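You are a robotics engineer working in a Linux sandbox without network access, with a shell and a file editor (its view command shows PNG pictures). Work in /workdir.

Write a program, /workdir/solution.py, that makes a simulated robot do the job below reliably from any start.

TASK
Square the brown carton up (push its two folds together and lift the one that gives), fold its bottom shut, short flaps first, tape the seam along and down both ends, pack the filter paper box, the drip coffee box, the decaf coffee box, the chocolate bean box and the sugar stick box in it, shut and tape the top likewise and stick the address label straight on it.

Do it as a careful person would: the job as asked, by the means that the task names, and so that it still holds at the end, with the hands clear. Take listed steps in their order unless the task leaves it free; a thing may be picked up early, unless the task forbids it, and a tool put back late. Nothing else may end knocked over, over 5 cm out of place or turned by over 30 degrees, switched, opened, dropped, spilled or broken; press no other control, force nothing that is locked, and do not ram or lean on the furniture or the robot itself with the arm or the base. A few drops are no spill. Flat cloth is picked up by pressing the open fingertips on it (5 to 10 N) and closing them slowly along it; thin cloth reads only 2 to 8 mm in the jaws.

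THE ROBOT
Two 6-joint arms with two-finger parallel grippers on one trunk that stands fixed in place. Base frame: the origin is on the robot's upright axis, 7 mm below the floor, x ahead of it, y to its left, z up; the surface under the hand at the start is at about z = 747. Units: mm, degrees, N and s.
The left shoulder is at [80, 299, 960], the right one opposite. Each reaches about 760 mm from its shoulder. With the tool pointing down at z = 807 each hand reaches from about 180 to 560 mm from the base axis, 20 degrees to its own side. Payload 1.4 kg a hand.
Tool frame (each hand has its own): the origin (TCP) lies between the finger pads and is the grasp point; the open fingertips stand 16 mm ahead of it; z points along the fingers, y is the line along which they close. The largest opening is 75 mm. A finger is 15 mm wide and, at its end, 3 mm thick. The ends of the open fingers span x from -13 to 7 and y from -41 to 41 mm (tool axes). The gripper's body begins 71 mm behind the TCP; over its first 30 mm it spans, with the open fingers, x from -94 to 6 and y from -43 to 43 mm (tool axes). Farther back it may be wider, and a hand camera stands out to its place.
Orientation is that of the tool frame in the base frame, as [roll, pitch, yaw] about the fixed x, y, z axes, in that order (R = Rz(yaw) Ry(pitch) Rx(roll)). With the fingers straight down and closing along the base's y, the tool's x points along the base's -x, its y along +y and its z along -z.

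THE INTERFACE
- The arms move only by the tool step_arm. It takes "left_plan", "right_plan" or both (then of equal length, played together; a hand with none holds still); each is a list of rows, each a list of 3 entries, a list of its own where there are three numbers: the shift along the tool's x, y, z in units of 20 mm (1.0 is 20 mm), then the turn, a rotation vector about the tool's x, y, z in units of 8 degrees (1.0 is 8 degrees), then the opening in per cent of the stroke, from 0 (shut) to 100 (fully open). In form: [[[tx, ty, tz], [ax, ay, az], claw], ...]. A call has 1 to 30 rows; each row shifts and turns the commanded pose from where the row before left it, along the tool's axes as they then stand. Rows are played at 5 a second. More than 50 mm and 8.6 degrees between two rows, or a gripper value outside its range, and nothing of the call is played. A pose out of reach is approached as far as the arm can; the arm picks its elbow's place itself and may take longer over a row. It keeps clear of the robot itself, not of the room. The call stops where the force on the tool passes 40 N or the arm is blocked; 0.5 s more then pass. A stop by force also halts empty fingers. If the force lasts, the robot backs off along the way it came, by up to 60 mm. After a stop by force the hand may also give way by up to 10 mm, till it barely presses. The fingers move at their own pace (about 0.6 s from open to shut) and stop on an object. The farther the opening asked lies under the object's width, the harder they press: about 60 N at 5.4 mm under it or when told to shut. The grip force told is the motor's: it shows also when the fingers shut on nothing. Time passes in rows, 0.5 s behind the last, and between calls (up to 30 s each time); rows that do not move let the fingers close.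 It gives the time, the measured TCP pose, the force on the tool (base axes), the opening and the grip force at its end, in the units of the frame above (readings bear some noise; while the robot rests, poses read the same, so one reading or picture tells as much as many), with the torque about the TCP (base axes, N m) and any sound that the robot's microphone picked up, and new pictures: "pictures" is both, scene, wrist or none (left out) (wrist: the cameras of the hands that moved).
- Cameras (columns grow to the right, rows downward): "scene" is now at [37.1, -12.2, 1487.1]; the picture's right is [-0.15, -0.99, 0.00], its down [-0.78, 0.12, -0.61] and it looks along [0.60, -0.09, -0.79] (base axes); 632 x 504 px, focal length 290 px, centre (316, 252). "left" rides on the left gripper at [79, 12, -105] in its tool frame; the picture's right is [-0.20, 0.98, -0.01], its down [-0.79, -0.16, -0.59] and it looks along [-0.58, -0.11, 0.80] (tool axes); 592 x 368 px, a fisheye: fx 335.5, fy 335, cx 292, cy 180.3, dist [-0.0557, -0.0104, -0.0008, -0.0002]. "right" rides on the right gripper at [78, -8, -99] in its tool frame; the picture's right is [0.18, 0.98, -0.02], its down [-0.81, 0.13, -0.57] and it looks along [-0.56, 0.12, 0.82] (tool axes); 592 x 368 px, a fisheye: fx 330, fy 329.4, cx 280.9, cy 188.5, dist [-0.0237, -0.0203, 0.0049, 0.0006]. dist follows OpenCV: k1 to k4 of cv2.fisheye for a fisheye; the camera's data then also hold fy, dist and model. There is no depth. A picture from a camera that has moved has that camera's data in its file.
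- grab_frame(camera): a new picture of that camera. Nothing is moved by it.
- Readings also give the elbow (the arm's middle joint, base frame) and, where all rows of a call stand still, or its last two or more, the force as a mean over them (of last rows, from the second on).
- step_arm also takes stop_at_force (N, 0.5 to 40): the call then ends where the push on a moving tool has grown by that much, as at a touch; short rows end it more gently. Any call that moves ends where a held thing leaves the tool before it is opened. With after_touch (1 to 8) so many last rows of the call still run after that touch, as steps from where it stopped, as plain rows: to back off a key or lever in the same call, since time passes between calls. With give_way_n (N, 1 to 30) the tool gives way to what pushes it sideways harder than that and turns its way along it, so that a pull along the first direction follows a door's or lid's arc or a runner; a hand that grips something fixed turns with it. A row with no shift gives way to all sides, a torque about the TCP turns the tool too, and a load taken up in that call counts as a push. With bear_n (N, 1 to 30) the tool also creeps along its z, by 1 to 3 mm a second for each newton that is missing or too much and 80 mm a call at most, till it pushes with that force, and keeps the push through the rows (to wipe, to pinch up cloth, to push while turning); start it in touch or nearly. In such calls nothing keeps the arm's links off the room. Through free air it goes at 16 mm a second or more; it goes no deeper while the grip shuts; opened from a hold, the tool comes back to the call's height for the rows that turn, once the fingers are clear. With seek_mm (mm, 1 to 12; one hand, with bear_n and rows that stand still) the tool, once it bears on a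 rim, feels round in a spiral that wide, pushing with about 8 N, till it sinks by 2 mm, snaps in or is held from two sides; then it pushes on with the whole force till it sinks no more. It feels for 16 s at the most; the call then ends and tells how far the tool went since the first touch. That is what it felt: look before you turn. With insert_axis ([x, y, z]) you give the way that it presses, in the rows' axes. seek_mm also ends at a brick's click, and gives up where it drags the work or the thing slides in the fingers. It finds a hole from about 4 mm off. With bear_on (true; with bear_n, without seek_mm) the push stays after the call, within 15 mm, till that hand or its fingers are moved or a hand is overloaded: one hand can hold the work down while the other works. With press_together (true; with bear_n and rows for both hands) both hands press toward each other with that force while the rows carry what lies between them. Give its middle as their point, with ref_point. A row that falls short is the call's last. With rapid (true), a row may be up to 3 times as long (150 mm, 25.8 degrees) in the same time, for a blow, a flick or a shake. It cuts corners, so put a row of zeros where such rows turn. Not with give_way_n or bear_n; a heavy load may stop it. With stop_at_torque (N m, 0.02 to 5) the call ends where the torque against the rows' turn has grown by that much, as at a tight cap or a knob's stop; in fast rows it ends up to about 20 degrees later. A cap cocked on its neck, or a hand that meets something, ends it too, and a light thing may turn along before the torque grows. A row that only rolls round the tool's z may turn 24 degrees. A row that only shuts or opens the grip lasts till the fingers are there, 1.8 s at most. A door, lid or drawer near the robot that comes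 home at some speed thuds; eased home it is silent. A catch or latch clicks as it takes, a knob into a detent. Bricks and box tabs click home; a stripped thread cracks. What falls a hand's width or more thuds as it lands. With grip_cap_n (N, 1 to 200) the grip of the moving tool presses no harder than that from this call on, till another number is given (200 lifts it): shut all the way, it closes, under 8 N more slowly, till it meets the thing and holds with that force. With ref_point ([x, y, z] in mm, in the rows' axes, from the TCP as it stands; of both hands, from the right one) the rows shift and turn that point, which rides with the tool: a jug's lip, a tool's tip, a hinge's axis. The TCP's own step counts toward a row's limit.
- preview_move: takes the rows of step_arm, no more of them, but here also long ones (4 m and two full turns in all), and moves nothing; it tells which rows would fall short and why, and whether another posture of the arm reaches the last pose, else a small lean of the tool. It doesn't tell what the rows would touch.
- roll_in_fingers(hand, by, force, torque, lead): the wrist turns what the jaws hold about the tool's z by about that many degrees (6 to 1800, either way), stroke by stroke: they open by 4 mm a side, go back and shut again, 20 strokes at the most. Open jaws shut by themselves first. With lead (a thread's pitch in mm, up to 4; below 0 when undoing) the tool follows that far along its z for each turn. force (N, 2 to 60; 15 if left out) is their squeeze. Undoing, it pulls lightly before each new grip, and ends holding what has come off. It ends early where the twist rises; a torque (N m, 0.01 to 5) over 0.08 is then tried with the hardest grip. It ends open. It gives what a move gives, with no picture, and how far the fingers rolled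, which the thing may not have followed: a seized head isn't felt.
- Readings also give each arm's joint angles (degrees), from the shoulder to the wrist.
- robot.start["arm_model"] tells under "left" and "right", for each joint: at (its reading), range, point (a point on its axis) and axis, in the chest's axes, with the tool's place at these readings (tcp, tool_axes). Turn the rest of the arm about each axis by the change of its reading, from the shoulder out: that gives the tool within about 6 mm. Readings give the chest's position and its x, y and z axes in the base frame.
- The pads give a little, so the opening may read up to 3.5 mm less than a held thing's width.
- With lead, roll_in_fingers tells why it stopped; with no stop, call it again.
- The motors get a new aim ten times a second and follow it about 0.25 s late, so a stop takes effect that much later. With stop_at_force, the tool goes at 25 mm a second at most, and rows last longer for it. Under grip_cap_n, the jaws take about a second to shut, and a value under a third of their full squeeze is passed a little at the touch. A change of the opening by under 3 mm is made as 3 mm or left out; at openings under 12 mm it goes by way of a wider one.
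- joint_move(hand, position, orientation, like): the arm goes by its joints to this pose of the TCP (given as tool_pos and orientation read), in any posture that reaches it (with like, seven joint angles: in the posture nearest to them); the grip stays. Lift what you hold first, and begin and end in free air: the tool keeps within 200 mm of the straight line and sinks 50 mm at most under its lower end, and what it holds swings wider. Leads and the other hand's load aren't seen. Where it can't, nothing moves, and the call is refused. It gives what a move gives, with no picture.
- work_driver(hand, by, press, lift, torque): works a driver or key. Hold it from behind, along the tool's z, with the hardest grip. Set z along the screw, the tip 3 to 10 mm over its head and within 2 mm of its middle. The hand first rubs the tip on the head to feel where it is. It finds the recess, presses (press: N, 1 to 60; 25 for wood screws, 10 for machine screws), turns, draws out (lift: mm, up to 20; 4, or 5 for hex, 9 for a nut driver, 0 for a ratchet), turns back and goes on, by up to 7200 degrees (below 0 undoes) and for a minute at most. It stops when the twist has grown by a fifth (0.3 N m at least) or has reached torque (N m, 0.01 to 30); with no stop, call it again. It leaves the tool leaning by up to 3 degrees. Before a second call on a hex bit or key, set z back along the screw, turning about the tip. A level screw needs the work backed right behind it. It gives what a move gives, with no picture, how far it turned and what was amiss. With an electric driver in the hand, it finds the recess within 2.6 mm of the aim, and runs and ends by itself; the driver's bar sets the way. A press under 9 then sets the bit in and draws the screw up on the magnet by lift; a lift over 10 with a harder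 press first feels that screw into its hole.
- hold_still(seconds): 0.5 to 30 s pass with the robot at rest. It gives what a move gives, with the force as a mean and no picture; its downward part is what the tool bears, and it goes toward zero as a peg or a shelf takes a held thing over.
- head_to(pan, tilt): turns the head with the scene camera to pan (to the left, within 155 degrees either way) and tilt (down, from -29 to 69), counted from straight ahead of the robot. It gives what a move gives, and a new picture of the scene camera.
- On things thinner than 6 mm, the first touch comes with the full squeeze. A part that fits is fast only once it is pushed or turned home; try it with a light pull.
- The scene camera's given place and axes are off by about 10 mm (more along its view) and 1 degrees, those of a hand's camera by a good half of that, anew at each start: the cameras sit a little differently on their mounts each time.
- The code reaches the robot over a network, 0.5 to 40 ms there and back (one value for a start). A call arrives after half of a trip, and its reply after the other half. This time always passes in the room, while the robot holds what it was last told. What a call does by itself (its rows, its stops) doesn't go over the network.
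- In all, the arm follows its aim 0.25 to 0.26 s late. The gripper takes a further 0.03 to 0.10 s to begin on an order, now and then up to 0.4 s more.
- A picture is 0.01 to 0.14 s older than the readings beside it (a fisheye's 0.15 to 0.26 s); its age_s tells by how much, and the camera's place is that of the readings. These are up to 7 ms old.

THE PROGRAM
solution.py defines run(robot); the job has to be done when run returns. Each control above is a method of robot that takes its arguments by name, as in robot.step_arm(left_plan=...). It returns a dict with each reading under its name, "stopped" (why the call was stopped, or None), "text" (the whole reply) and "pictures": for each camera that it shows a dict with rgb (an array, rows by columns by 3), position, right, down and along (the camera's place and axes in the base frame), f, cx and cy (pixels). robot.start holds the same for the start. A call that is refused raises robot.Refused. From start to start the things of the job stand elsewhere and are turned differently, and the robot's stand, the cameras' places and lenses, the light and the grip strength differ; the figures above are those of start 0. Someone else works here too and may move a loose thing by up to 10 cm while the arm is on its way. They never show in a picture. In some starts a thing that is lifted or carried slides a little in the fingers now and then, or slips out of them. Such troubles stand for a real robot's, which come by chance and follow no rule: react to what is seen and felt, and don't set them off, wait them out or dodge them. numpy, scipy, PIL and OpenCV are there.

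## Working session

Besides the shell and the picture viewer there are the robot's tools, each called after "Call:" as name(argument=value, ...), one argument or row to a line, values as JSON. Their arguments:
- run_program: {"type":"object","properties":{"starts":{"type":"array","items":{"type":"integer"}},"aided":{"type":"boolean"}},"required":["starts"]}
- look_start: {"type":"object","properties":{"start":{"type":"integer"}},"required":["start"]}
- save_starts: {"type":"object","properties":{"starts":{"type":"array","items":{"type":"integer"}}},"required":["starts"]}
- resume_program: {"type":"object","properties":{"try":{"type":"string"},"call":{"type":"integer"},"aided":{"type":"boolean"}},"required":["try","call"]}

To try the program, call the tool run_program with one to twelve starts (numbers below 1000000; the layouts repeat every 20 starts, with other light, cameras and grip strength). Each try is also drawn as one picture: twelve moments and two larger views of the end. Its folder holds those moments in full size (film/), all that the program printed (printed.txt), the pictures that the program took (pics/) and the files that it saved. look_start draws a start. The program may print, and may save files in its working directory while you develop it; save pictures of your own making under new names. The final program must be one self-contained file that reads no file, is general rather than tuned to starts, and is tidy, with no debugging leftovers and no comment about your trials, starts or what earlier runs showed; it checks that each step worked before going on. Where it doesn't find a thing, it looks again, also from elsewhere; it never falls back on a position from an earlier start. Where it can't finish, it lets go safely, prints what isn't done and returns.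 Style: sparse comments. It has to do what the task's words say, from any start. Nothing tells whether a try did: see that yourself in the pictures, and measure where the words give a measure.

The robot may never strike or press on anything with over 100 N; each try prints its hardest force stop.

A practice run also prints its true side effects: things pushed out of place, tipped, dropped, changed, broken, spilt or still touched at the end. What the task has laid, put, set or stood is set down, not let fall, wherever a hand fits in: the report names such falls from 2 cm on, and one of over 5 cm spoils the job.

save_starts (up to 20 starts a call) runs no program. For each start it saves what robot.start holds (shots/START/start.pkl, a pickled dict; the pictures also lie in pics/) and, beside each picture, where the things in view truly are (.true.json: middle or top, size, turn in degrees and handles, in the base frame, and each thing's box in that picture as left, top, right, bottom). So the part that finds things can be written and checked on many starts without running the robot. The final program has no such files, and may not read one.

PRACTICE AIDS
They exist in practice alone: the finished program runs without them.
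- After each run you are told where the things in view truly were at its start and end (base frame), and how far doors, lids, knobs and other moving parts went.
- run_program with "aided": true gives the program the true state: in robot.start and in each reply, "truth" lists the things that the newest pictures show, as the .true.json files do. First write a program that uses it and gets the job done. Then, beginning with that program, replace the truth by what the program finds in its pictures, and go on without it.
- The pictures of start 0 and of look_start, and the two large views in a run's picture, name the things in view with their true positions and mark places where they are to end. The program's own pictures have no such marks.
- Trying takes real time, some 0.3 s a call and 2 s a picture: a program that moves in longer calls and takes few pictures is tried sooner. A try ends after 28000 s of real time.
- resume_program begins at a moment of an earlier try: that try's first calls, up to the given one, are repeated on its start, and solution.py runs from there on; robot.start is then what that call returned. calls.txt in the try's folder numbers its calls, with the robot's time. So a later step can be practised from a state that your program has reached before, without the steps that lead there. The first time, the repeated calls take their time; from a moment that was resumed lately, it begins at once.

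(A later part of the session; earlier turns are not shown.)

```bash
cd /workdir && ls && wc -l src/*.py exp/common.py
```

```text
L
__pycache__
an1.py
an2.py
an3.py
an4.py
an5.py
ba.py
ba2.py
ba3.py
cal
ck
crop.py
dev.py
dry.py
exp
lay.py
mk.sh
mont.py
pics
recal.py
runs
sfm.py
shots
solution.py
src
start0
t.py
v
  190 src/calib.py
   40 src/cam.py
   43 src/hug.py
  134 src/kin.py
   98 src/plan.py
  210 src/rig.py
  162 exp/common.py
  877 total
```

```bash
cd /workdir && cat src/rig.py src/hug.py
```

```text
class Trouble(Exception):
    pass


def reading(reply, hand):
    R = Rotation.from_euler("xyz", reply[hand + "_orientation"], degrees=True).as_matrix()
    return pose(reply[hand + "_tool_pos"], R)


def gap(A, B):
    return np.linalg.norm(B[:3, 3] - A[:3, 3]), np.linalg.norm(logr(A[:3, :3].T @ B[:3, :3]))


def nudge(a):
    return pose(a[:3], rotv(a[3:6]))


DOWN = axes((0, 0, -1), x=(-1, 0, 0))
STIFFNESS = np.radians([80.0, 80.0, 80.0, 10.0, 10.0, 10.0])
FRICTION = vec(0.33, 0.85, 0.6, 0.55, 0.55, 0.6)
SAG = vec(0, 0.1, 0.02, 0.35, 0.4, 0.3)
BACKLASH = vec(0.17, 0.04, 0, 0.04, 0.07, 0.05)
STROKE = 75.0


def droop(hand, q):
    weight = vec(0, 0, -10)
    lever = chain(hand, q)[-1][:3, :3] @ vec(-0.035, 0, -0.1)
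    return SAG * (jacobian(hand, q).T @ np.r_[weight, np.cross(lever, weight)])


class Arm:
    """One arm: its calibration, and what it was last told."""

    def __init__(self, hand, reply):
        self.hand = hand
        self.zero = np.zeros(6)
        self.mount = inv(reading(reply, hand)) @ View(reply["pictures"][hand]).T
        self.sent = reading(reply, hand)
        self.q = solve_arm(hand, self.sent)[0]
        self.heading = np.zeros(6)
        self.trim = np.zeros(6)
        self.push = np.zeros(6)
        self.load = (0.0, np.zeros(3))
        self.width = min(STROKE, reply[hand + "_opening"])

    def true_pose(self, q):
        return chain(self.hand, q + self.zero + droop(self.hand, q) - BACKLASH * self.heading)[-1]

    @property
    def aim(self):
        return chain(self.hand, self.q + self.zero + droop(self.hand, self.q))[-1]

    def motor_angles(self, T):
        q, margin = solve_arm(self.hand, T)
        if margin < -0.5:
            raise Trouble("the %s hand cannot reach %s" % (self.hand, T[:3, 3].round()))
        return q - self.zero - droop(self.hand, q)

    def rows(self, T, width, push):
        """Rows toward true pose T, led so as to beat the joints' friction and to push as asked."""
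        q = self.motor_angles(T)
        self.heading = np.clip(self.heading + 5 * (q - self.q), -1, 1)
        self.trim *= np.exp(-np.abs(q - self.q) / 3)
        self.q, self.width, self.push = q, width, push
        lift = self.load[0] * UP
        wrench = push + np.r_[lift, np.cross(T[:3, :3] @ self.load[1] / 1000, lift)]
        lead = (FRICTION + BACKLASH) * self.heading + self.trim + jacobian(self.hand, q).T @ wrench / STIFFNESS
        q = np.clip(q + lead, LIMITS[:, 0] + 0.3, LIMITS[:, 1] - 0.3)
        q[2] = max(q[2], FORE_BEND + 8)
        return chain(self.hand, q)[-1]


class Rig:
    def __init__(self, robot):
        self.robot = robot
        self.last = robot.start
        self.arms = {h: Arm(h, robot.start) for h in HANDS}
        self.head = np.eye(4)

    def call(self, name, **kw):
        reply = getattr(self.robot, name)(**kw)
        if "left_tool_pos" in reply:
            self.last = reply
        return reply

    def joints(self, hand):
        return solve_arm(hand, reading(self.last, hand))[0]

    def at(self, hand):
        return self.arms[hand].true_pose(self.joints(hand))

    def aim(self, hand):
        return self.arms[hand].aim

    def opening(self, hand):
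        return self.last[hand + "_opening"]

    def play(self, paths, **kw):
        """paths: for each hand a list of (true pose, opening in mm, wrench), all of one length."""
        goals = {h: [(self.arms[h].rows(*step), step[1]) for step in path] for h, path in paths.items()}
        marks = {h: [(self.arms[h].sent, None)] for h in paths}
        for i in range(len(next(iter(paths.values())))):
            spans = [gap(marks[h][-1][0], goals[h][i][0]) for h in paths]
            n = max(1, math.ceil(max(max(d / 49, a / 8.4) for d, a in spans)))
            for h in paths:
                A, (B, width) = marks[h][-1][0], goals[h][i]
                marks[h] += [(blend(A, B, (k + 1) / n), width) for k in range(n)]
        total = len(next(iter(marks.values()))) - 1
        size = math.ceil(total / math.ceil(total / 30))
        for first in range(0, total, size):
            plans = {}
            for h in paths:
                part = marks[h][first:first + size + 1]
                steps = [(inv(A) @ B, width) for (A, _), (B, width) in zip(part, part[1:])]
                plans[h + "_plan"] = [[(D[:3, 3] / 20).tolist(), (logr(D[:3, :3]) / 8).tolist(),
                                       float(np.clip(100 * width / STROKE, 0, 100))] for D, width in steps]
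                self.arms[h].sent = part[-1][0]
            reply = self.call("step_arm", **plans, **kw)
            if reply["stopped"] or "out of reach" in reply["text"]:
                for h in paths:
                    self.resync(h)
                raise Trouble(reply["stopped"] or "an arm fell short of its goal")

    def resync(self, hand):
        arm = self.arms[hand]
        arm.sent, arm.q = reading(self.last, hand), self.joints(hand)
        arm.trim, arm.push = np.zeros(6), np.zeros(6)
        try:
            self.call("joint_move", hand=hand, position=list(self.last[hand + "_tool_pos"]),
                      orientation=list(self.last[hand + "_orientation"]), like=list(self.last[hand + "_joint angles"]))
        except self.robot.Refused as e:
            note("resync refused", e)

    def leg(self, hand, A, B, speed, joints):
        d, a = gap(A, B)
        n = max(1, math.ceil(max(5 * d / speed, a / min(7.5, max(2.5, speed / 12)))))
        if not joints:
            return n, lambda s: blend(A, B, s)
        qa, qb = solve_arm(hand, A)[0], solve_arm(hand, B)[0]
        return math.ceil(1.1 * n), lambda s: chain(hand, qa + s * (qb - qa))[-1]

    def move(self, goals, speed=150, joints=False, dwell=0, **kw):
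        """goals: for each hand a list of Goal; the hands pass their goals together."""
        goals = {h: [g if isinstance(g, Goal) else Goal(g) for g in (G if isinstance(G, list) else [G])]
                 for h, G in goals.items()}
        now = {h: (self.aim(h), self.arms[h].width, self.arms[h].push) for h in goals}
        paths = {h: [] for h in goals}
        for i in range(max(map(len, goals.values()))):
            stage = {h: G[min(i, len(G) - 1)] for h, G in goals.items()}
            pace = min([g.speed for g in stage.values() if g.speed] or [speed])
            for h, g in stage.items():
                self.arms[h].motor_angles(g.T)
            legs = {h: self.leg(h, now[h][0], g.T, pace, joints) for h, g in stage.items()}
            n = max([k for k, _ in legs.values()]
                    + [math.ceil(np.linalg.norm((g.push - now[h][2])[:3]) / 4) for h, g in stage.items()])
            for h, g in stage.items():
                _, width, push = now[h]
                width = width if g.width is None else g.width
                paths[h] += [(legs[h][1](s), width, push + s * (g.push - push)) for s in np.arange(1, n + 1) / n]
                now[h] = (g.T, width, g.push)
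        for h, path in paths.items():
            path += path[-1:] * dwell
            for T, _, _ in path:
                if solve_arm(h, T)[1] < -0.5:
                    raise Trouble("the %s hand cannot pass %s" % (h, T[:3, 3].round()))
        return self.play(paths, **kw)

    def go(self, hand, T, width=None, push=None, **kw):
        return self.move({hand: Goal(T, width, push)}, **kw)

    def grip(self, hand, width, **kw):
        arm = self.arms[hand]
        return self.play({hand: [(arm.aim, width, arm.push)] * 4}, **kw)

    def settle(self, *hands, within=1.2, tries=3):
        for _ in range(tries):
            off = [h for h in hands if gap(self.at(h), self.aim(h))[0] > within]
            if not off:
                break
            for h in off:
                arm = self.arms[h]
                error = arm.q + BACKLASH * arm.heading - self.joints(h)
                far = np.abs(error) > 0.1
                flip = far & (np.sign(error) * arm.heading < 0.9)
                arm.trim = np.clip(np.where(flip, 0, arm.trim + 0.8 * error * far), -2, 2)
                arm.heading = np.where(far, np.sign(error), arm.heading)
            self.play({h: [(self.aim(h), self.arms[h].width, self.arms[h].push)] for h in off})

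    def look(self, camera):
        view = View(self.call("grab_frame", camera=camera)["pictures"][camera])
        view.camera = camera
        if camera == "scene":
            view.given = view.T
            view.T = view.T @ self.head
        else:
            view.q, view.heading = self.joints(camera), self.arms[camera].heading.copy()
            view.T = self.at(camera) @ self.arms[camera].mount
        view.hands = {h: (solve_arm(h, self.at(h))[0], self.opening(h)) for h in HANDS}
        return view


class Goal:
    """A true tool pose, an opening, and a force (base axes) to exert at a point (tool axes)."""

    def __init__(self, T, width=None, push=None, speed=None, at=(0, 0, 14)):
        self.T, self.width, self.speed = T, width, speed
        self.push = np.zeros(6) if push is None else np.r_[push, np.cross(T[:3, :3] @ at / 1000, push)]


LONG, WIDE, HIGH, FLAP = 227.0, 157.0, 101.0, 76.0


def rolled(K, goal, table, ends, steps=12):
    """Poses of the carton from K to goal, just clear of the table; ends: its reach along its own z."""
    corners = np.array([[0, y, z] for y in (-WIDE / 2, WIDE / 2) for z in ends])
    path = [K]
    for s in np.linspace(0, 1, steps + 1):
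        T = blend(K, goal, s)
        path.append(pose((0, 0, table + 14 - apply(T, corners)[:, 2].min())) @ T)
    return path + [goal]


def hug_grip(hand, path, obstacles, width=50):
    """Tool poses that keep the open fingertips on an end wall, level enough not to skid."""
    out = math.copysign(1, path[0][1, 0] * side(hand))
    balls = hand_balls(width)
    options = []
    for spin in range(0, 360, 5):
        flat = axes((-out, 0, 0), x=UP) @ rz(spin)
        free = vec(0, WIDE / 2 - 20, HIGH / 2 - 14) - np.abs(flat[:, 1]) * (width / 2 + 2)
        spot = vec(out * LONG / 2, 0, 0) + (path[0][2, :3] + path[-1][2, :3]) * np.minimum(free, 30)
        for most in (-35, -24, -14, -7, 7, 14, 24):
            corner = vec(7 if most < 0 else -3, 0, 16)
            way = []
            for K in path:
                R = K[:3, :3] @ flat
                rise = -R[2, 0] * np.sign(most)
                tilt = min(abs(most), math.degrees(math.asin(0.23 / max(rise, -2.5 * rise, 0.23))))
                way.append(pose(apply(K, spot), R @ ry(math.copysign(tilt, most))) @ pose(-corner))
            solved = [solve_arm(hand, T) for T in way]
            jump = np.abs(np.diff([q for q, _ in solved], axis=0)).max()
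            options.append((min(min(m for _, m in solved), 45 - jump), way, corner, solved, spin, most))
    best = None
    for margin, way, corner, solved, spin, tilt in sorted(options, key=lambda o: -o[0]):
        if best and margin < best[0]:
            break
        margin = min([margin] + [room(arm_balls(hand, q, balls), obstacles) for q, _ in solved[::2]])
        if not best or margin > best[0]:
            best = (margin, way, corner, out, spin, tilt)
    return best
```

```bash
cd /workdir && cat exp/common.py && cat exp/e14.py
```

```text
import os, sys, json, pickle, re, atexit
np.set_printoptions(precision=1,suppress=True,linewidth=200)
START=int(re.search(r'start(\d+)',os.getcwd()).group(1)) if 'start' in os.getcwd() else -1
LOG=open('log.txt','w')
def note(*a):
    print(*a,file=LOG,flush=True)
KNOWN={}
def truth(r):
    T={t['name']:t for t in r.get('truth',[])}
    KNOWN.update(T)
    return T
def cstate(r):
    T=truth(r);s=''
    if 'brown carton' in T: c=T['brown carton'];s+='C%s y%g t%g '%(np.array(c['centre']).astype(int),c['yaw'],c['tilt'])
    for n,t in sorted(T.items()):
        if 'now' in t and abs(t['now'])>0.5: s+=''.join(w[0] for w in n.split()[2:])+'=%.0f '%t['now']
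    return s
def show(R,tag,hands=HANDS):
    r=R.last
    s='%s t=%.0f '%(tag,r['time_s'])
    for h in ([hands] if isinstance(hands,str) else hands):
        s+='%s%s e%s F%s o%.0f '%(h[0],R.at(h)[:3,3].round().astype(int),(R.at(h)[:3,3]-R.aim(h)[:3,3]).round().astype(int),np.array(r[h+'_force']).round().astype(int),r[h+'_opening'])
    note(re.sub(r'\[ +','[',re.sub(r' +',' ',s)),cstate(r))
def save_views(views,name):
    pickle.dump([v.__dict__ for v in views],open(name,'wb'))
def calibrated(robot):
    R=Rig(robot);truth(robot.start)
    f='/workdir/cal/%d.pkl'%START
    if os.path.exists(f):
        d=pickle.load(open(f,'rb'));R.head=d['head']
        for h in HANDS: R.arms[h].zero,R.arms[h].mount=d[h]
        for h in HANDS: R.go(h, chain(h, vec(*PARK))[-1], STROKE, joints=True, speed=200)
        truth(R.call('head_to',pan=0,tilt=56))
    else:
        views=survey(R);truth(R.last)
        save_views(views,'/workdir/cal/%d_views.pkl'%START)
        t=time.time();fit_calibration(R,views);note('cpu',time.time()-t)
        pickle.dump({'head':R.head,**{h:(R.arms[h].zero,R.arms[h].mount) for h in HANDS}},open(f,'wb'))
    truth(R.call('grab_frame',camera='scene'))
    return R
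def preload():
    for n,t in json.load(open(f'/workdir/cal/{START%20}_truth.json')).items(): KNOWN.setdefault(n,t)
    for c in ('scene','left','right'):
        for t in json.load(open(f'/workdir/shots/{START%20}/pics/000_{c}.true.json'))['things']: KNOWN.setdefault(t['name'],t)
def tip(p,Q): return pose(p,Q)@pose((0,0,-16))
def park(R,*hands):
    R.move({h:Goal(chain(h, vec(*PARK))[-1]) for h in hands or HANDS},joints=True,speed=200)
DZ={0:-4}.get(START,-4)
def tpose(n):
    t=KNOWN[n];return pose(np.array(t['centre'])+(0,0,DZ),rz(t['yaw']))
def table_z(): return json.load(open(f'/workdir/shots/{START%20}/pics/000_scene.true.json')) and min(t['foot_top_z'][0] for n,t in KNOWN.items() if 'foot_top_z' in t and 'box' in n)+DZ
def blocks(skip=()):
    B=[PLATE,Block(pose((600,0,table_z()-50)),(1400,3000,100))]
    for n,t in KNOWN.items():
        if (n.endswith('box') or 'gun' in n) and not any(s in n for s in skip): B+=[Block(tpose(n),t['size'])] if 'box' in n else [Block(tpose(n)@pose(p),z) for p,z in (((-90,-18,-5),(135,24,40)),((31,8,0),(112,112,58)),((115,-35,0),(80,50,58)))]
    B.append(Block(tpose('address label')@pose((0,20,-37)),(120,145,75)))
    return B
def travel(R,h,T,obs,width=None,held=None,speed=200,**kw):
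    o=HANDS[1-HANDS.index(h)]
    w=max(R.opening(h),width or 0)
    balls=hand_balls(w) if held is None else np.vstack([hand_balls(w),held])
    other=Balls(arm_balls(o,solve_arm(o,R.at(o))[0],hand_balls(R.opening(o))))
    way=route(h,solve_arm(h,R.aim(h))[0],solve_arm(h,T)[0],balls,obs+[other])
    return R.move({h:[Goal(chain(h,q)[-1],width) for q in way]},joints=True,speed=speed,**kw)
def home(R,h,obs,**kw): travel(R,h,chain(h,vec(*PARK))[-1],obs,**kw)
def shoot(R,h,cam,target,obs):
    best=None
    for a in range(-180,180,10):
      for tilt in (0,12):
        T=pose(cam,axes(vec(*target)-cam,x=(0.01,1,0))@rz(a)@rx(-tilt))@inv(R.arms[h].mount)
        q,m=solve_arm(h,T)
        if m>0: m=min(m,room(arm_balls(h,q,hand_balls(75)),obs)-15,15)+tilt*0.1
        if best is None or m>best[0]: best=(m,T)
    if best[0]<1.5: note('skip view',cam);return
    travel(R,h,best[1],obs,75,dwell=3);return R.look(h)
ROLLER=vec(140,-47,0)
GUN=np.array([[x,-18,0,18] for x in range(-140,-20,25)]+[[31+35*math.cos(a),12+35*math.sin(a),0,32] for a in np.arange(0,6.28,0.8)]+[[110,-30,0,28],[140,-47,15,14],[140,-47,-15,14]],float)
def gun_at(roller,seam,lean): return pose(roller,rz(seam)@ry(90-lean)@rx(90))@pose(-ROLLER)
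def gshow(R,H,tag):
    show(R,tag)
    g=truth(R.last).get('red tape gun');G=R.at('right')@inv(H)
    note('    tq',R.last['right_wrist_torque'],'roller',apply(G,ROLLER).round(),*(['cerr',apply(inv(G),np.array(g['centre'])+(0,0,DZ)).round(),'herr',(apply(inv(G),np.array(g['handles'][0])+(0,0,DZ))-(-94,-18,0)).round(),'tilt',g['tilt']] if g else []))
def gungoal(H,roller,seam,lean,push=None,speed=None): return Goal(gun_at(roller,seam,lean)@H,push=push,at=apply(inv(H),ROLLER),speed=speed)
def take_gun(R,th=35,gx=-50):
    G=tpose('red tape gun')
    H=pose((gx,-18,0),ry(-th)@DOWN)
    travel(R,'right',pose((0,0,60))@G@H,blocks(),50);R.go('right',G@H,speed=60);R.settle('right')
    R.grip('right',0);R.arms['right'].load=(4.6,apply(inv(H),(18,-3,-5)))
    R.go('right',pose((0,0,100))@G@H,speed=60,dwell=3,pictures='scene');gshow(R,H,'lift')
    return H

_call=Rig.call
NCALL=[0]
def call(self,name,**kw):
    r=_call(self,name,**kw);NCALL[0]+=1;truth(r)
    extra=[l for l in r['text'].split('\n') if l and not re.match(r'(time_s|left_|right_|chest|head pan|left joints|right joints|stops so|stopped)',l) and 'mean' not in l and 'picture' not in l.lower()]
    if (extra or r['stopped']) and name!='grab_frame': note('  !call',NCALL[0],(r['stopped'] or '')[:90],*[e.replace('approached as far as the arm can','')[:130] for e in extra])
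    return r
Rig.call=call
def carton_frame():
    c=KNOWN['brown carton inside']
    return pose((c['top'][0],c['top'][1],table_z()),rz(c['yaw']+90))@pose((44.5,0,0))

def away(robot): robot.head_to(pan=150,tilt=-20)
def checkpoint(R,name,**extra):
    if 'DRY' in os.environ: return
    os.makedirs('/workdir/ck',exist_ok=True)
    pickle.dump(dict(arms={h:R.arms[h].__dict__ for h in HANDS},head=R.head,known=KNOWN,n=NCALL[0],start=START,extra=extra),open('/workdir/ck/%s.pkl'%name,'wb'))
    note('CK',name,os.path.basename(os.getcwd()),'call',NCALL[0])
def resumed(robot,name):
    global START
    d=pickle.load(open('/workdir/ck/%s.pkl'%name,'rb'))
    R=Rig.__new__(Rig);R.robot=robot;R.last=robot.start;R.head=d['head'];R.arms={}
    for h in HANDS: R.arms[h]=Arm.__new__(Arm);R.arms[h].__dict__.update(d['arms'][h])
    if 'DRY' in os.environ:
        for h in HANDS: robot.put(h,R.arms[h].sent[:3,3],Rotation.from_matrix(R.arms[h].sent[:3,:3]));robot.r[h+'_opening']=R.arms[h].width
        R.last=dict(robot.r)
    KNOWN.update(d['known']);NCALL[0]=d['n'];START=d['start']
    return R,d['extra']
def true_carton(R):
    T=truth(R.call('grab_frame',camera='scene'))
    c=lambda n: vec(*T['brown carton'+n]['centre'])+(0,0,DZ)
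    w=[n for n in (' back wall',' left wall',' right wall') if 'brown carton'+n in T]
    z=unit(T['brown carton'+w[0]]['axis']);z=z if w[0]==' right wall' and False else -z
    return T,c,z
def hug_turn(R,K,goal,ends,F=6,width=60,fine=0,tilts=(20,30)):
    z0=table_z();obs=blocks()
    path=rolled(K,goal,z0,ends)
    G={h:hug_grip(h,path,obs,width,tilts if h=="left" else (20,30)) for h in HANDS};note('hug',[(round(g[0]),g[4],g[5]) for g in G.values()])
    def at(K,gap=0,f=0,**kw): return {h:Goal(K@pose((g[3]*gap,0,0))@g[1],width,-f*g[3]*K[:3,0],at=g[2],**kw) for h,g in G.items()}
    def do(*S,**kw): R.move({h:[s[h] for s in S] for h in HANDS},**kw)
    body=Block(K@pose((0,0,sum(ends)/2)),(LONG,WIDE,ends[1]-ends[0]))
    for h in HANDS: travel(R,h,at(K,20)[h].T,obs+[body],width)
    do(at(K,0),at(K,0,F),speed=40,dwell=2,pictures='scene');show(R,'hug')
    if fine:
        for T in path[1:fine]: do(at(T,0,F),speed=60,pictures='both');show(R,'')
        return at,do,path
    do(*[at(T,0,F) for T in path[1:8]],speed=60,pictures='scene');show(R,'mid')
    do(*[at(T,0,F) for T in path[8:]],speed=60,dwell=3,pictures='scene');show(R,'down')
    do(at(goal,0,0),at(goal,20),speed=40,dwell=2,pictures='scene');show(R,'released')
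def square_up(R,C):
    z0=C[2,3]
    RL=rx(-35)@ry(-10)@DOWN
    L=lambda y,z: C@tip((0,y,z),RL)
    Rr=lambda y,z,t=-18,p=-15: C@tip((0,y,z),rx(t)@ry(p)@DOWN)
    travel(R,'left',L(125,50),blocks(),0);travel(R,'right',Rr(-275,70),blocks(),0)
    R.move({'left':[L(125,1),Goal(L(125,1),push=(0,0,-3))],'right':[Rr(-275,0),Goal(Rr(-275,0),push=(0,0,-3))]},speed=60,dwell=2)
    zl,zr=[apply(R.at(h),(0,0,16))[2]-z0 for h in HANDS];note(zl,zr)
    def both(a,F,beta=None):
        y=-114-150*math.cos(math.radians(a));z=150*math.sin(math.radians(a))
        d=C[:3,:3]@unit((0,112-y,-z))*F
        if beta: d=C[:3,:3]@rx(-beta)[:,1]*F
        sh=np.interp(a,(30,90),(0,-105));y+=sh
        return Goal(L(112+sh,zl+np.interp(a,(20,45),(0,3))),push=-d*(1,1,0)),Goal(Rr(y,zr+1+z,np.interp(a,(20,90),(-18,-35)),np.interp(a,(30,135),(-15,-25))),push=d)
    def do(*G,**kw): R.move({'left':[g[0] for g in G],'right':[g[1] for g in G]},**kw)
    do(both(0,0),both(0,7),both(10,9),both(10,26),speed=30,dwell=2,pictures='scene');show(R,'open')
    do(*[both(a,F) for a,F in ((15,22),(22,19),(30,15),(45,10),(60,7),(75,5),(90,4))],speed=40,pictures='scene');show(R,'90')
    R.move({'right':both(95,7,72)[1]},dwell=2)
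    R.move({'left':[Goal(L(10,zl+3)),Goal(L(120,80))]},speed=60)
    R.move({'right':[both(a,F,75)[1] for a,F in ((110,6),(120,5),(130,4.5),(136,4))]},speed=40,dwell=5,pictures='scene');show(R,'over','right')
    R.move({'right':[both(a,F,75)[1] for a,F in ((125,2),(110,1),(100,0))]+[pose((0,-30,50))@both(100,0)[1].T]},speed=40,pictures='scene');show(R,'off','right')
def run(robot):
    R,x=resumed(robot,'sq3');z0=table_z()
    K=pose((433,-66,z0+WIDE/2),rz(-4)@axes((1,0,0),x=(0,1,0)))
    goal=pose((420,-20,z0+HIGH/2+FLAP),axes((0,0,-1),x=(0,1,0)))
    at0,do,path=hug_turn(R,K,goal,(-127,127),fine=1,tilts=(-30,))
    c=vec(7,0,16)
    def at(T,gap,F,spin,tilt):
        G=at0(T,gap,F);g=G['left']
        G['left']=Goal(pose(apply(g.T,c),rot(T[:3,0],spin)@g.T[:3,:3]@ry(tilt))@pose(-c),g.width,g.push[:3],at=c)
        return G
    def step(T,F,*a):
        do(at(T,0,F,*a),speed=40,pictures='scene');T=truth(R.last)
        note(a,F,'zz %.2f'%R.at('left')[2,2],*[np.array(T.get('brown carton %s wall'%w,{}).get('centre',[0])).astype(int) for w in HANDS],*[apply(R.at(h),(2,0,16)).round().astype(int) for h in HANDS],cstate(R.last)[-3:])
    def regrip(a,b):
        do(at(K,0,3,*a),at(K,0,0,*a),at(K,10,0,*a),at(K,10,0,*b),at(K,0,0,*b),at(K,0,6,*b),speed=40)
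    regrip((0,0),(25,0))
    for z in (0,10,18): step(pose((0,0,z))@K,6,25,0)
    regrip((25,0),(0,12))
    for s in (0,1,2,3,4,5,6): step(path[1+s],6,0,12)
```

```bash
cd /workdir && cat src/kin.py src/plan.py src/cam.py
```

```text
import copy
import math
import time

import cv2
import numpy as np
from scipy.linalg import block_diag
from scipy.optimize import least_squares
from scipy.spatial.distance import cdist
from scipy.spatial.transform import Rotation

HANDS = ("left", "right")
UP = np.array([0.0, 0.0, 1.0])


def vec(*a):
    return np.array(a, float)


def unit(v):
    v = np.asarray(v, float)
    return v / np.linalg.norm(v)


def rot(axis, deg):
    return Rotation.from_rotvec(unit(axis) * math.radians(deg)).as_matrix()


def rotv(v):
    return Rotation.from_rotvec(np.radians(v)).as_matrix()


def logr(R):
    return np.degrees(Rotation.from_matrix(R).as_rotvec())


def pose(p, R=None):
    T = np.eye(4)
    T[:3, 3] = p
    if R is not None:
        T[:3, :3] = R
    return T


def inv(T):
    return pose(-T[:3, :3].T @ T[:3, 3], T[:3, :3].T)


def apply(T, p):
    return np.asarray(p, float) @ T[:3, :3].T + T[:3, 3]


def axes(z, x=None, y=None):
    z = unit(z)
    if x is not None:
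        y = unit(np.cross(z, x))
    else:
        y = unit(y - z * np.dot(y, z))
    return np.column_stack([np.cross(y, z), y, z])


def blend(A, B, s):
    return pose(A[:3, 3] + s * (B[:3, 3] - A[:3, 3]), A[:3, :3] @ rotv(s * logr(A[:3, :3].T @ B[:3, :3])))


def wrap(a, period=360.0):
    return (a + period / 2) % period - period / 2


UPPER, FORE, FORE_BEND, WRIST, REACH, OFFSET = 264.0, 252.2, 13.76, 74.0, 166.3, 44.0
LIMITS = np.array([[-148, 173], [-88, 118], [2, 175], [-88, 88], [2, 178], [-118, 118]], float)


def side(hand):
    return 1.0 if hand == "left" else -1.0


def rx(deg):
    c, s = math.cos(math.radians(deg)), math.sin(math.radians(deg))
    return np.array([[1, 0, 0], [0, c, -s], [0, s, c]])


def ry(deg):
    c, s = math.cos(math.radians(deg)), math.sin(math.radians(deg))
    return np.array([[c, 0, s], [0, 1, 0], [-s, 0, c]])


def rz(deg):
    c, s = math.cos(math.radians(deg)), math.sin(math.radians(deg))
    return np.array([[c, -s, 0], [s, c, 0], [0, 0, 1]])


def chain(hand, q):
    """Shoulder, elbow, wrist, knuckle and tool pose at these joint angles."""
    s = side(hand)
    R = rz(-s * q[0])
    shoulder = vec(60, 300 * s, 960) + 20 * R[:, 0]
    elbow = shoulder + UPPER * (R @ ry(q[1]))[:, 2]
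    wrist = elbow + FORE * (R @ ry(q[1] + q[2] - FORE_BEND))[:, 2]
    R = R @ ry(q[1] + q[2] + q[3])
    knuckle = wrist + WRIST * R[:, 2]
    R = R @ rx(-s * (q[4] - 90)) @ rz(-s * q[5])
    return shoulder, elbow, wrist, knuckle, pose(knuckle + R @ vec(OFFSET, 0, REACH), R)


def solve_arm(hand, T):
    s = side(hand)
    R = T[:3, :3]
    k = T[:3, 3] - R @ vec(OFFSET, 0, REACH) - vec(60, 300 * s, 960)
    turn = math.atan2(k[1], k[0])
    c, n = math.cos(turn), math.sin(turn)
    L = np.array([[c, n, 0], [-n, c, 0], [0, 0, 1]]) @ R
    swing = -math.asin(max(-1.0, min(1.0, L[1, 2])))
    pitch = math.atan2(L[0, 2], L[2, 2]) % (2 * math.pi)
    roll = math.atan2(L[1, 0], L[1, 1])
    r = math.hypot(k[0], k[1]) - 20 - WRIST * math.sin(pitch)
    h = k[2] - WRIST * math.cos(pitch)
    d = math.hypot(r, h)
    cos_bend = (d * d - UPPER ** 2 - FORE ** 2) / (2 * UPPER * FORE)
    bend = math.acos(max(-1.0, min(1.0, cos_bend)))
    lean = math.atan2(r, h) - math.atan2(FORE * math.sin(bend), UPPER + FORE * math.cos(bend))
    q = np.degrees([-s * turn, lean, bend, pitch - lean - bend, -s * swing, -s * roll])
    q += (0, 0, FORE_BEND, -FORE_BEND, 90, 0)
    margin = min((q - LIMITS[:, 0]).min(), (LIMITS[:, 1] - q).min(), (UPPER + FORE - 4 - d) / 2)
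    return q, margin


def jacobian(hand, q):
    s = side(hand)
    shoulder, elbow, wrist, knuckle, T = chain(hand, q)
    R = rz(-s * q[0]) @ ry(q[1] + q[2] + q[3])
    spin = np.array([-s * UP, R[:, 1], R[:, 1], R[:, 1], -s * R[:, 0], -s * T[:3, 2]])
    points = np.array([vec(60, 300 * s, 960), shoulder, elbow, wrist, knuckle, knuckle])
    return np.vstack([np.cross(spin, T[:3, 3] - points).T / 1000, spin.T])


class Block:
    def __init__(self, T, size):
        self.T, self.size = T, np.asarray(size, float)

    def distance(self, P):
        d = np.abs(apply(inv(self.T), P)) - self.size / 2
        return np.linalg.norm(np.maximum(d, 0), axis=-1) + np.minimum(d.max(-1), 0)

    def corners(self):
        return apply(self.T, (np.indices((2, 2, 2)).reshape(3, 8).T - 0.5) * self.size)

    def balls(self, step=35):
        grid = np.meshgrid(*[np.linspace(-s / 2, s / 2, 2 + int(s / step)) for s in self.size])
        return np.c_[apply(self.T, np.reshape(grid, (3, -1)).T), np.full(grid[0].size, 3.0)]


class Balls:
    def __init__(self, balls):
        self.balls = balls

    def distance(self, P):
        return (cdist(P, self.balls[:, :3]) - self.balls[:, 3]).min(1)


FINGER = np.array([[5, -14, 2], [-2, -14, 2], [5, -5, 2.5], [-9, -5, 2.5], [4, 5, 3], [-19, 5, 3], [3, 20, 4], [-14, 20, 4],
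                   [-32, 20, 4], [0, 38, 7], [-25, 38, 7], [-50, 40, 7], [-6, 58, 13], [-30, 58, 13], [-58, 58, 13],
                   [-85, 61, 12]], float)
PALM = np.array([[x, y, -79, 11] for x in (-4, -44, -84) for y in (-33, 0, 33)]
                + [[-44, 0, -z, 31] for z in (105, 135, 166)]
                + [[-83, 0, -100, 14], [15, 0, -122, 9], [50, 0, -122, 9], [87, 0, -116, 26]], float)
PLATE = Block(pose((-60, 0, 880)), (430, 820, 32))


def moved(T, balls):
    return np.c_[apply(T, balls[:, :3]), balls[:, 3]]


def hand_balls(width):
    x, h, r = FINGER.T
    return np.vstack([np.c_[x, s * (width / 2 + r), -h, r] for s in (1, -1)] + [PALM])


def arm_balls(hand, q, tool_balls):
    shoulder, elbow, wrist, knuckle, T = chain(hand, q)
    out = -(rz(-side(hand) * q[0]) @ ry(q[1] + q[2] + q[3]))[:, 0]
    motor = knuckle + 0.15 * (wrist - knuckle)
    links = [np.r_[motor + d * out, 34] for d in (52, 76)]
    links += [np.r_[wrist + s * (elbow - wrist), 38] for s in (0, 0.2, 0.4, 0.6, 0.8, 1)]
    links += [np.r_[elbow + s * (shoulder - elbow), 40] for s in (0.25, 0.5)]
    return np.vstack([moved(T, tool_balls), links])


def room(balls, obstacles):
    return min((o.distance(balls[:, :3]) - balls[:, 3]).min() for o in obstacles)


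def route(hand, a, b, tool_balls, obstacles, margin=22):
    """Joint-space way from a to b that keeps clear; near its ends it may be as tight as they are."""
    ends = [(chain(hand, q)[-1], room(arm_balls(hand, q, tool_balls), obstacles) - 2) for q in (a, b)]

    def free(p, q):
        n = 2 + int(np.abs((q - p) * (1.3, 1.3, 1, 0.8, 0.7, 0.6)).max() / 2.5)
        for s in sorted(np.linspace(0, 1, n), key=lambda s: abs(s - 0.5)):
            shoulder, elbow, _, _, T = chain(hand, p + s * (q - p))
            need = min([margin] + [c + 0.15 * np.dot(gap(T, E), (1, 2)) for E, c in ends])
            balls = arm_balls(hand, p + s * (q - p), tool_balls)
            own = Balls(np.array([np.r_[shoulder + k * (elbow - shoulder), 48] for k in np.linspace(-0.1, 1, 7)]))
            if room(balls, obstacles) < need or room(balls[:len(tool_balls)], [own]) < 0:
                return False
        return True

    def length(way):
        return sum(np.linalg.norm((q - p) * (1.3, 1.3, 1, 0.8, 0.7, 0.4)) for p, q in zip(way, way[1:]))

    if free(a, b):
        return [b]
    dice = np.random.default_rng(0)
    low, high = np.maximum(LIMITS[:, 0], (-70, -45, 30, -80, 0, -118)) + 4, LIMITS[:, 1] - 4
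    trees = [[[a]], [[b]]]
    for attempt in range(1500):
        grown, other = trees[attempt % 2], trees[1 - attempt % 2]
        stem = grown[dice.integers(len(grown)) if attempt > 20 else 0]
        q = stem[-1] + dice.uniform(0, 0.5) * (other[0][0] - stem[-1]) + dice.normal((0, -6, -4, 0, 0, 0), 12)
        q = np.clip(q, low, high)
        if not free(stem[-1], q):
            continue
        grown.append(stem + [q])
        for twig in sorted(other, key=lambda t: length([q, t[-1]]))[:2]:
            if free(q, twig[-1]):
                way = (grown[-1] + twig[::-1])[::-1 if attempt % 2 else 1]
                short, i = [], 0
                while i < len(way) - 1:
                    i = next(j for j in range(len(way) - 1, i, -1) if j == i + 1 or free(way[i], way[j]))
                    short.append(way[i])
                return short
    raise Trouble("the %s arm finds no free way" % hand)


class View:
    def __init__(self, pic):
        self.rgb = np.ascontiguousarray(pic["rgb"])
        M = np.column_stack([pic["right"], pic["down"], pic["along"]]).astype(float)
        u, _, vt = np.linalg.svd(M)
        self.T = pose(pic["position"], u @ vt)
        self.f = vec(pic["f"], pic.get("fy", pic["f"]))
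        self.c = vec(pic["cx"], pic["cy"]) - 0.5
        self.k = np.array(pic["dist"], float) if "dist" in pic else None

    def bent(self, t):
        k, s = self.k, t * t
        return t * (1 + s * (k[0] + s * (k[1] + s * (k[2] + s * k[3]))))

    def project(self, P):
        Q = apply(inv(self.T), P)
        if self.k is None:
            return Q[..., :2] / np.maximum(Q[..., 2:], 1e-3) * self.f + self.c
        r = np.maximum(np.linalg.norm(Q[..., :2], axis=-1, keepdims=True), 1e-9)
        return Q[..., :2] / r * self.bent(np.minimum(np.arctan2(r, Q[..., 2:]), 1.35)) * self.f + self.c

    def rays(self, px):
        u = (np.asarray(px, float) - self.c) / self.f
        r = np.maximum(np.linalg.norm(u, axis=-1, keepdims=True), 1e-9)
        if self.k is None:
            t = np.arctan(r)
        else:
            table = np.linspace(0, 1.35, 400)
            t = np.interp(r, np.maximum.accumulate(self.bent(table)), table)
        return np.concatenate([u / r * np.sin(t), np.cos(t)], -1) @ self.T[:3, :3].T

    def on_plane(self, px, point, normal=UP):
        d, o = self.rays(px), self.T[:3, 3]
        return o + d * (np.dot(np.asarray(point, float) - o, normal) / (d @ normal))[..., None]

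    def sample(self, P, image=None):
        uv = self.project(P).astype(np.float32)
        return cv2.remap(self.rgb if image is None else image, uv[..., 0], uv[..., 1], cv2.INTER_LINEAR)
```

```bash
cd /workdir && cat mk.sh L dry.py && ls runs | tail -12 && ls ck
```

```text
#!/bin/bash
cd /workdir; cat $(for f in $(cat src/ORDER); do echo src/$f.py; done) exp/common.py exp/$1.py > solution.py; python3 -m py_compile solution.py; python3 dry.py $2; date +%H:%M
#!/bin/bash
cd /workdir; for D in $(ls -d runs/* | tail -${1:-1}); do echo $D; cut -c1-${2:-260} $D/log.txt; done
import sys,os,pickle,json,runpy,traceback,numpy as np
from scipy.spatial.transform import Rotation as Ro
n=int(sys.argv[1]) if len(sys.argv)>1 else 0
os.makedirs(f'/tmp/dry_start{n}',exist_ok=True);os.chdir(f'/tmp/dry_start{n}');os.environ['DRY']='1'
class Dry:
    class Refused(Exception): pass
    def __init__(s):
        s.start=pickle.load(open(f'/workdir/shots/{n%20}/start.pkl','rb'));s.start['stopped']=None
        s.r=dict(s.start,text='');s.dry=True
    def put(s,h,p,R): s.r[h+'_tool_pos']=p;s.r[h+'_orientation']=R.as_euler('xyz',degrees=True)
    def step_arm(s,**kw):
        for h in ('left','right'):
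            if h+'_plan' in kw:
                p=np.array(s.r[h+'_tool_pos'],float);R=Ro.from_euler('xyz',s.r[h+'_orientation'],degrees=True)
                for t,a,w in kw[h+'_plan']:
                    p=p+R.apply(np.array(t)*20);R=R*Ro.from_rotvec(np.array(a)*8,degrees=True)
                s.put(h,p,R);s.r[h+'_opening']=w*0.75;k=len(kw[h+'_plan'])
        s.r['time_s']+=0.5+k/5
        return dict(s.r)
    def __getattr__(s,name): return lambda **kw: dict(s.r)
try: runpy.run_path('/workdir/solution.py')['run'](Dry());print('dry ok')
except Exception: print(''.join(traceback.format_exc().splitlines(True)[-9:])[-1200:])
os.system('grep -v "t=" log.txt | tail -8 | cut -c1-200; tail -1 log.txt | cut -c1-60')
020_start0
021_start0
022_start0
023_start0
024_start0
025_start0
026_start20
026_start40
027_start0
028_start0
029_start0
030_start0
sq0.pkl
sq1.pkl
sq2.pkl
sq20.pkl
sq3.pkl
sq40.pkl
up.pkl
```

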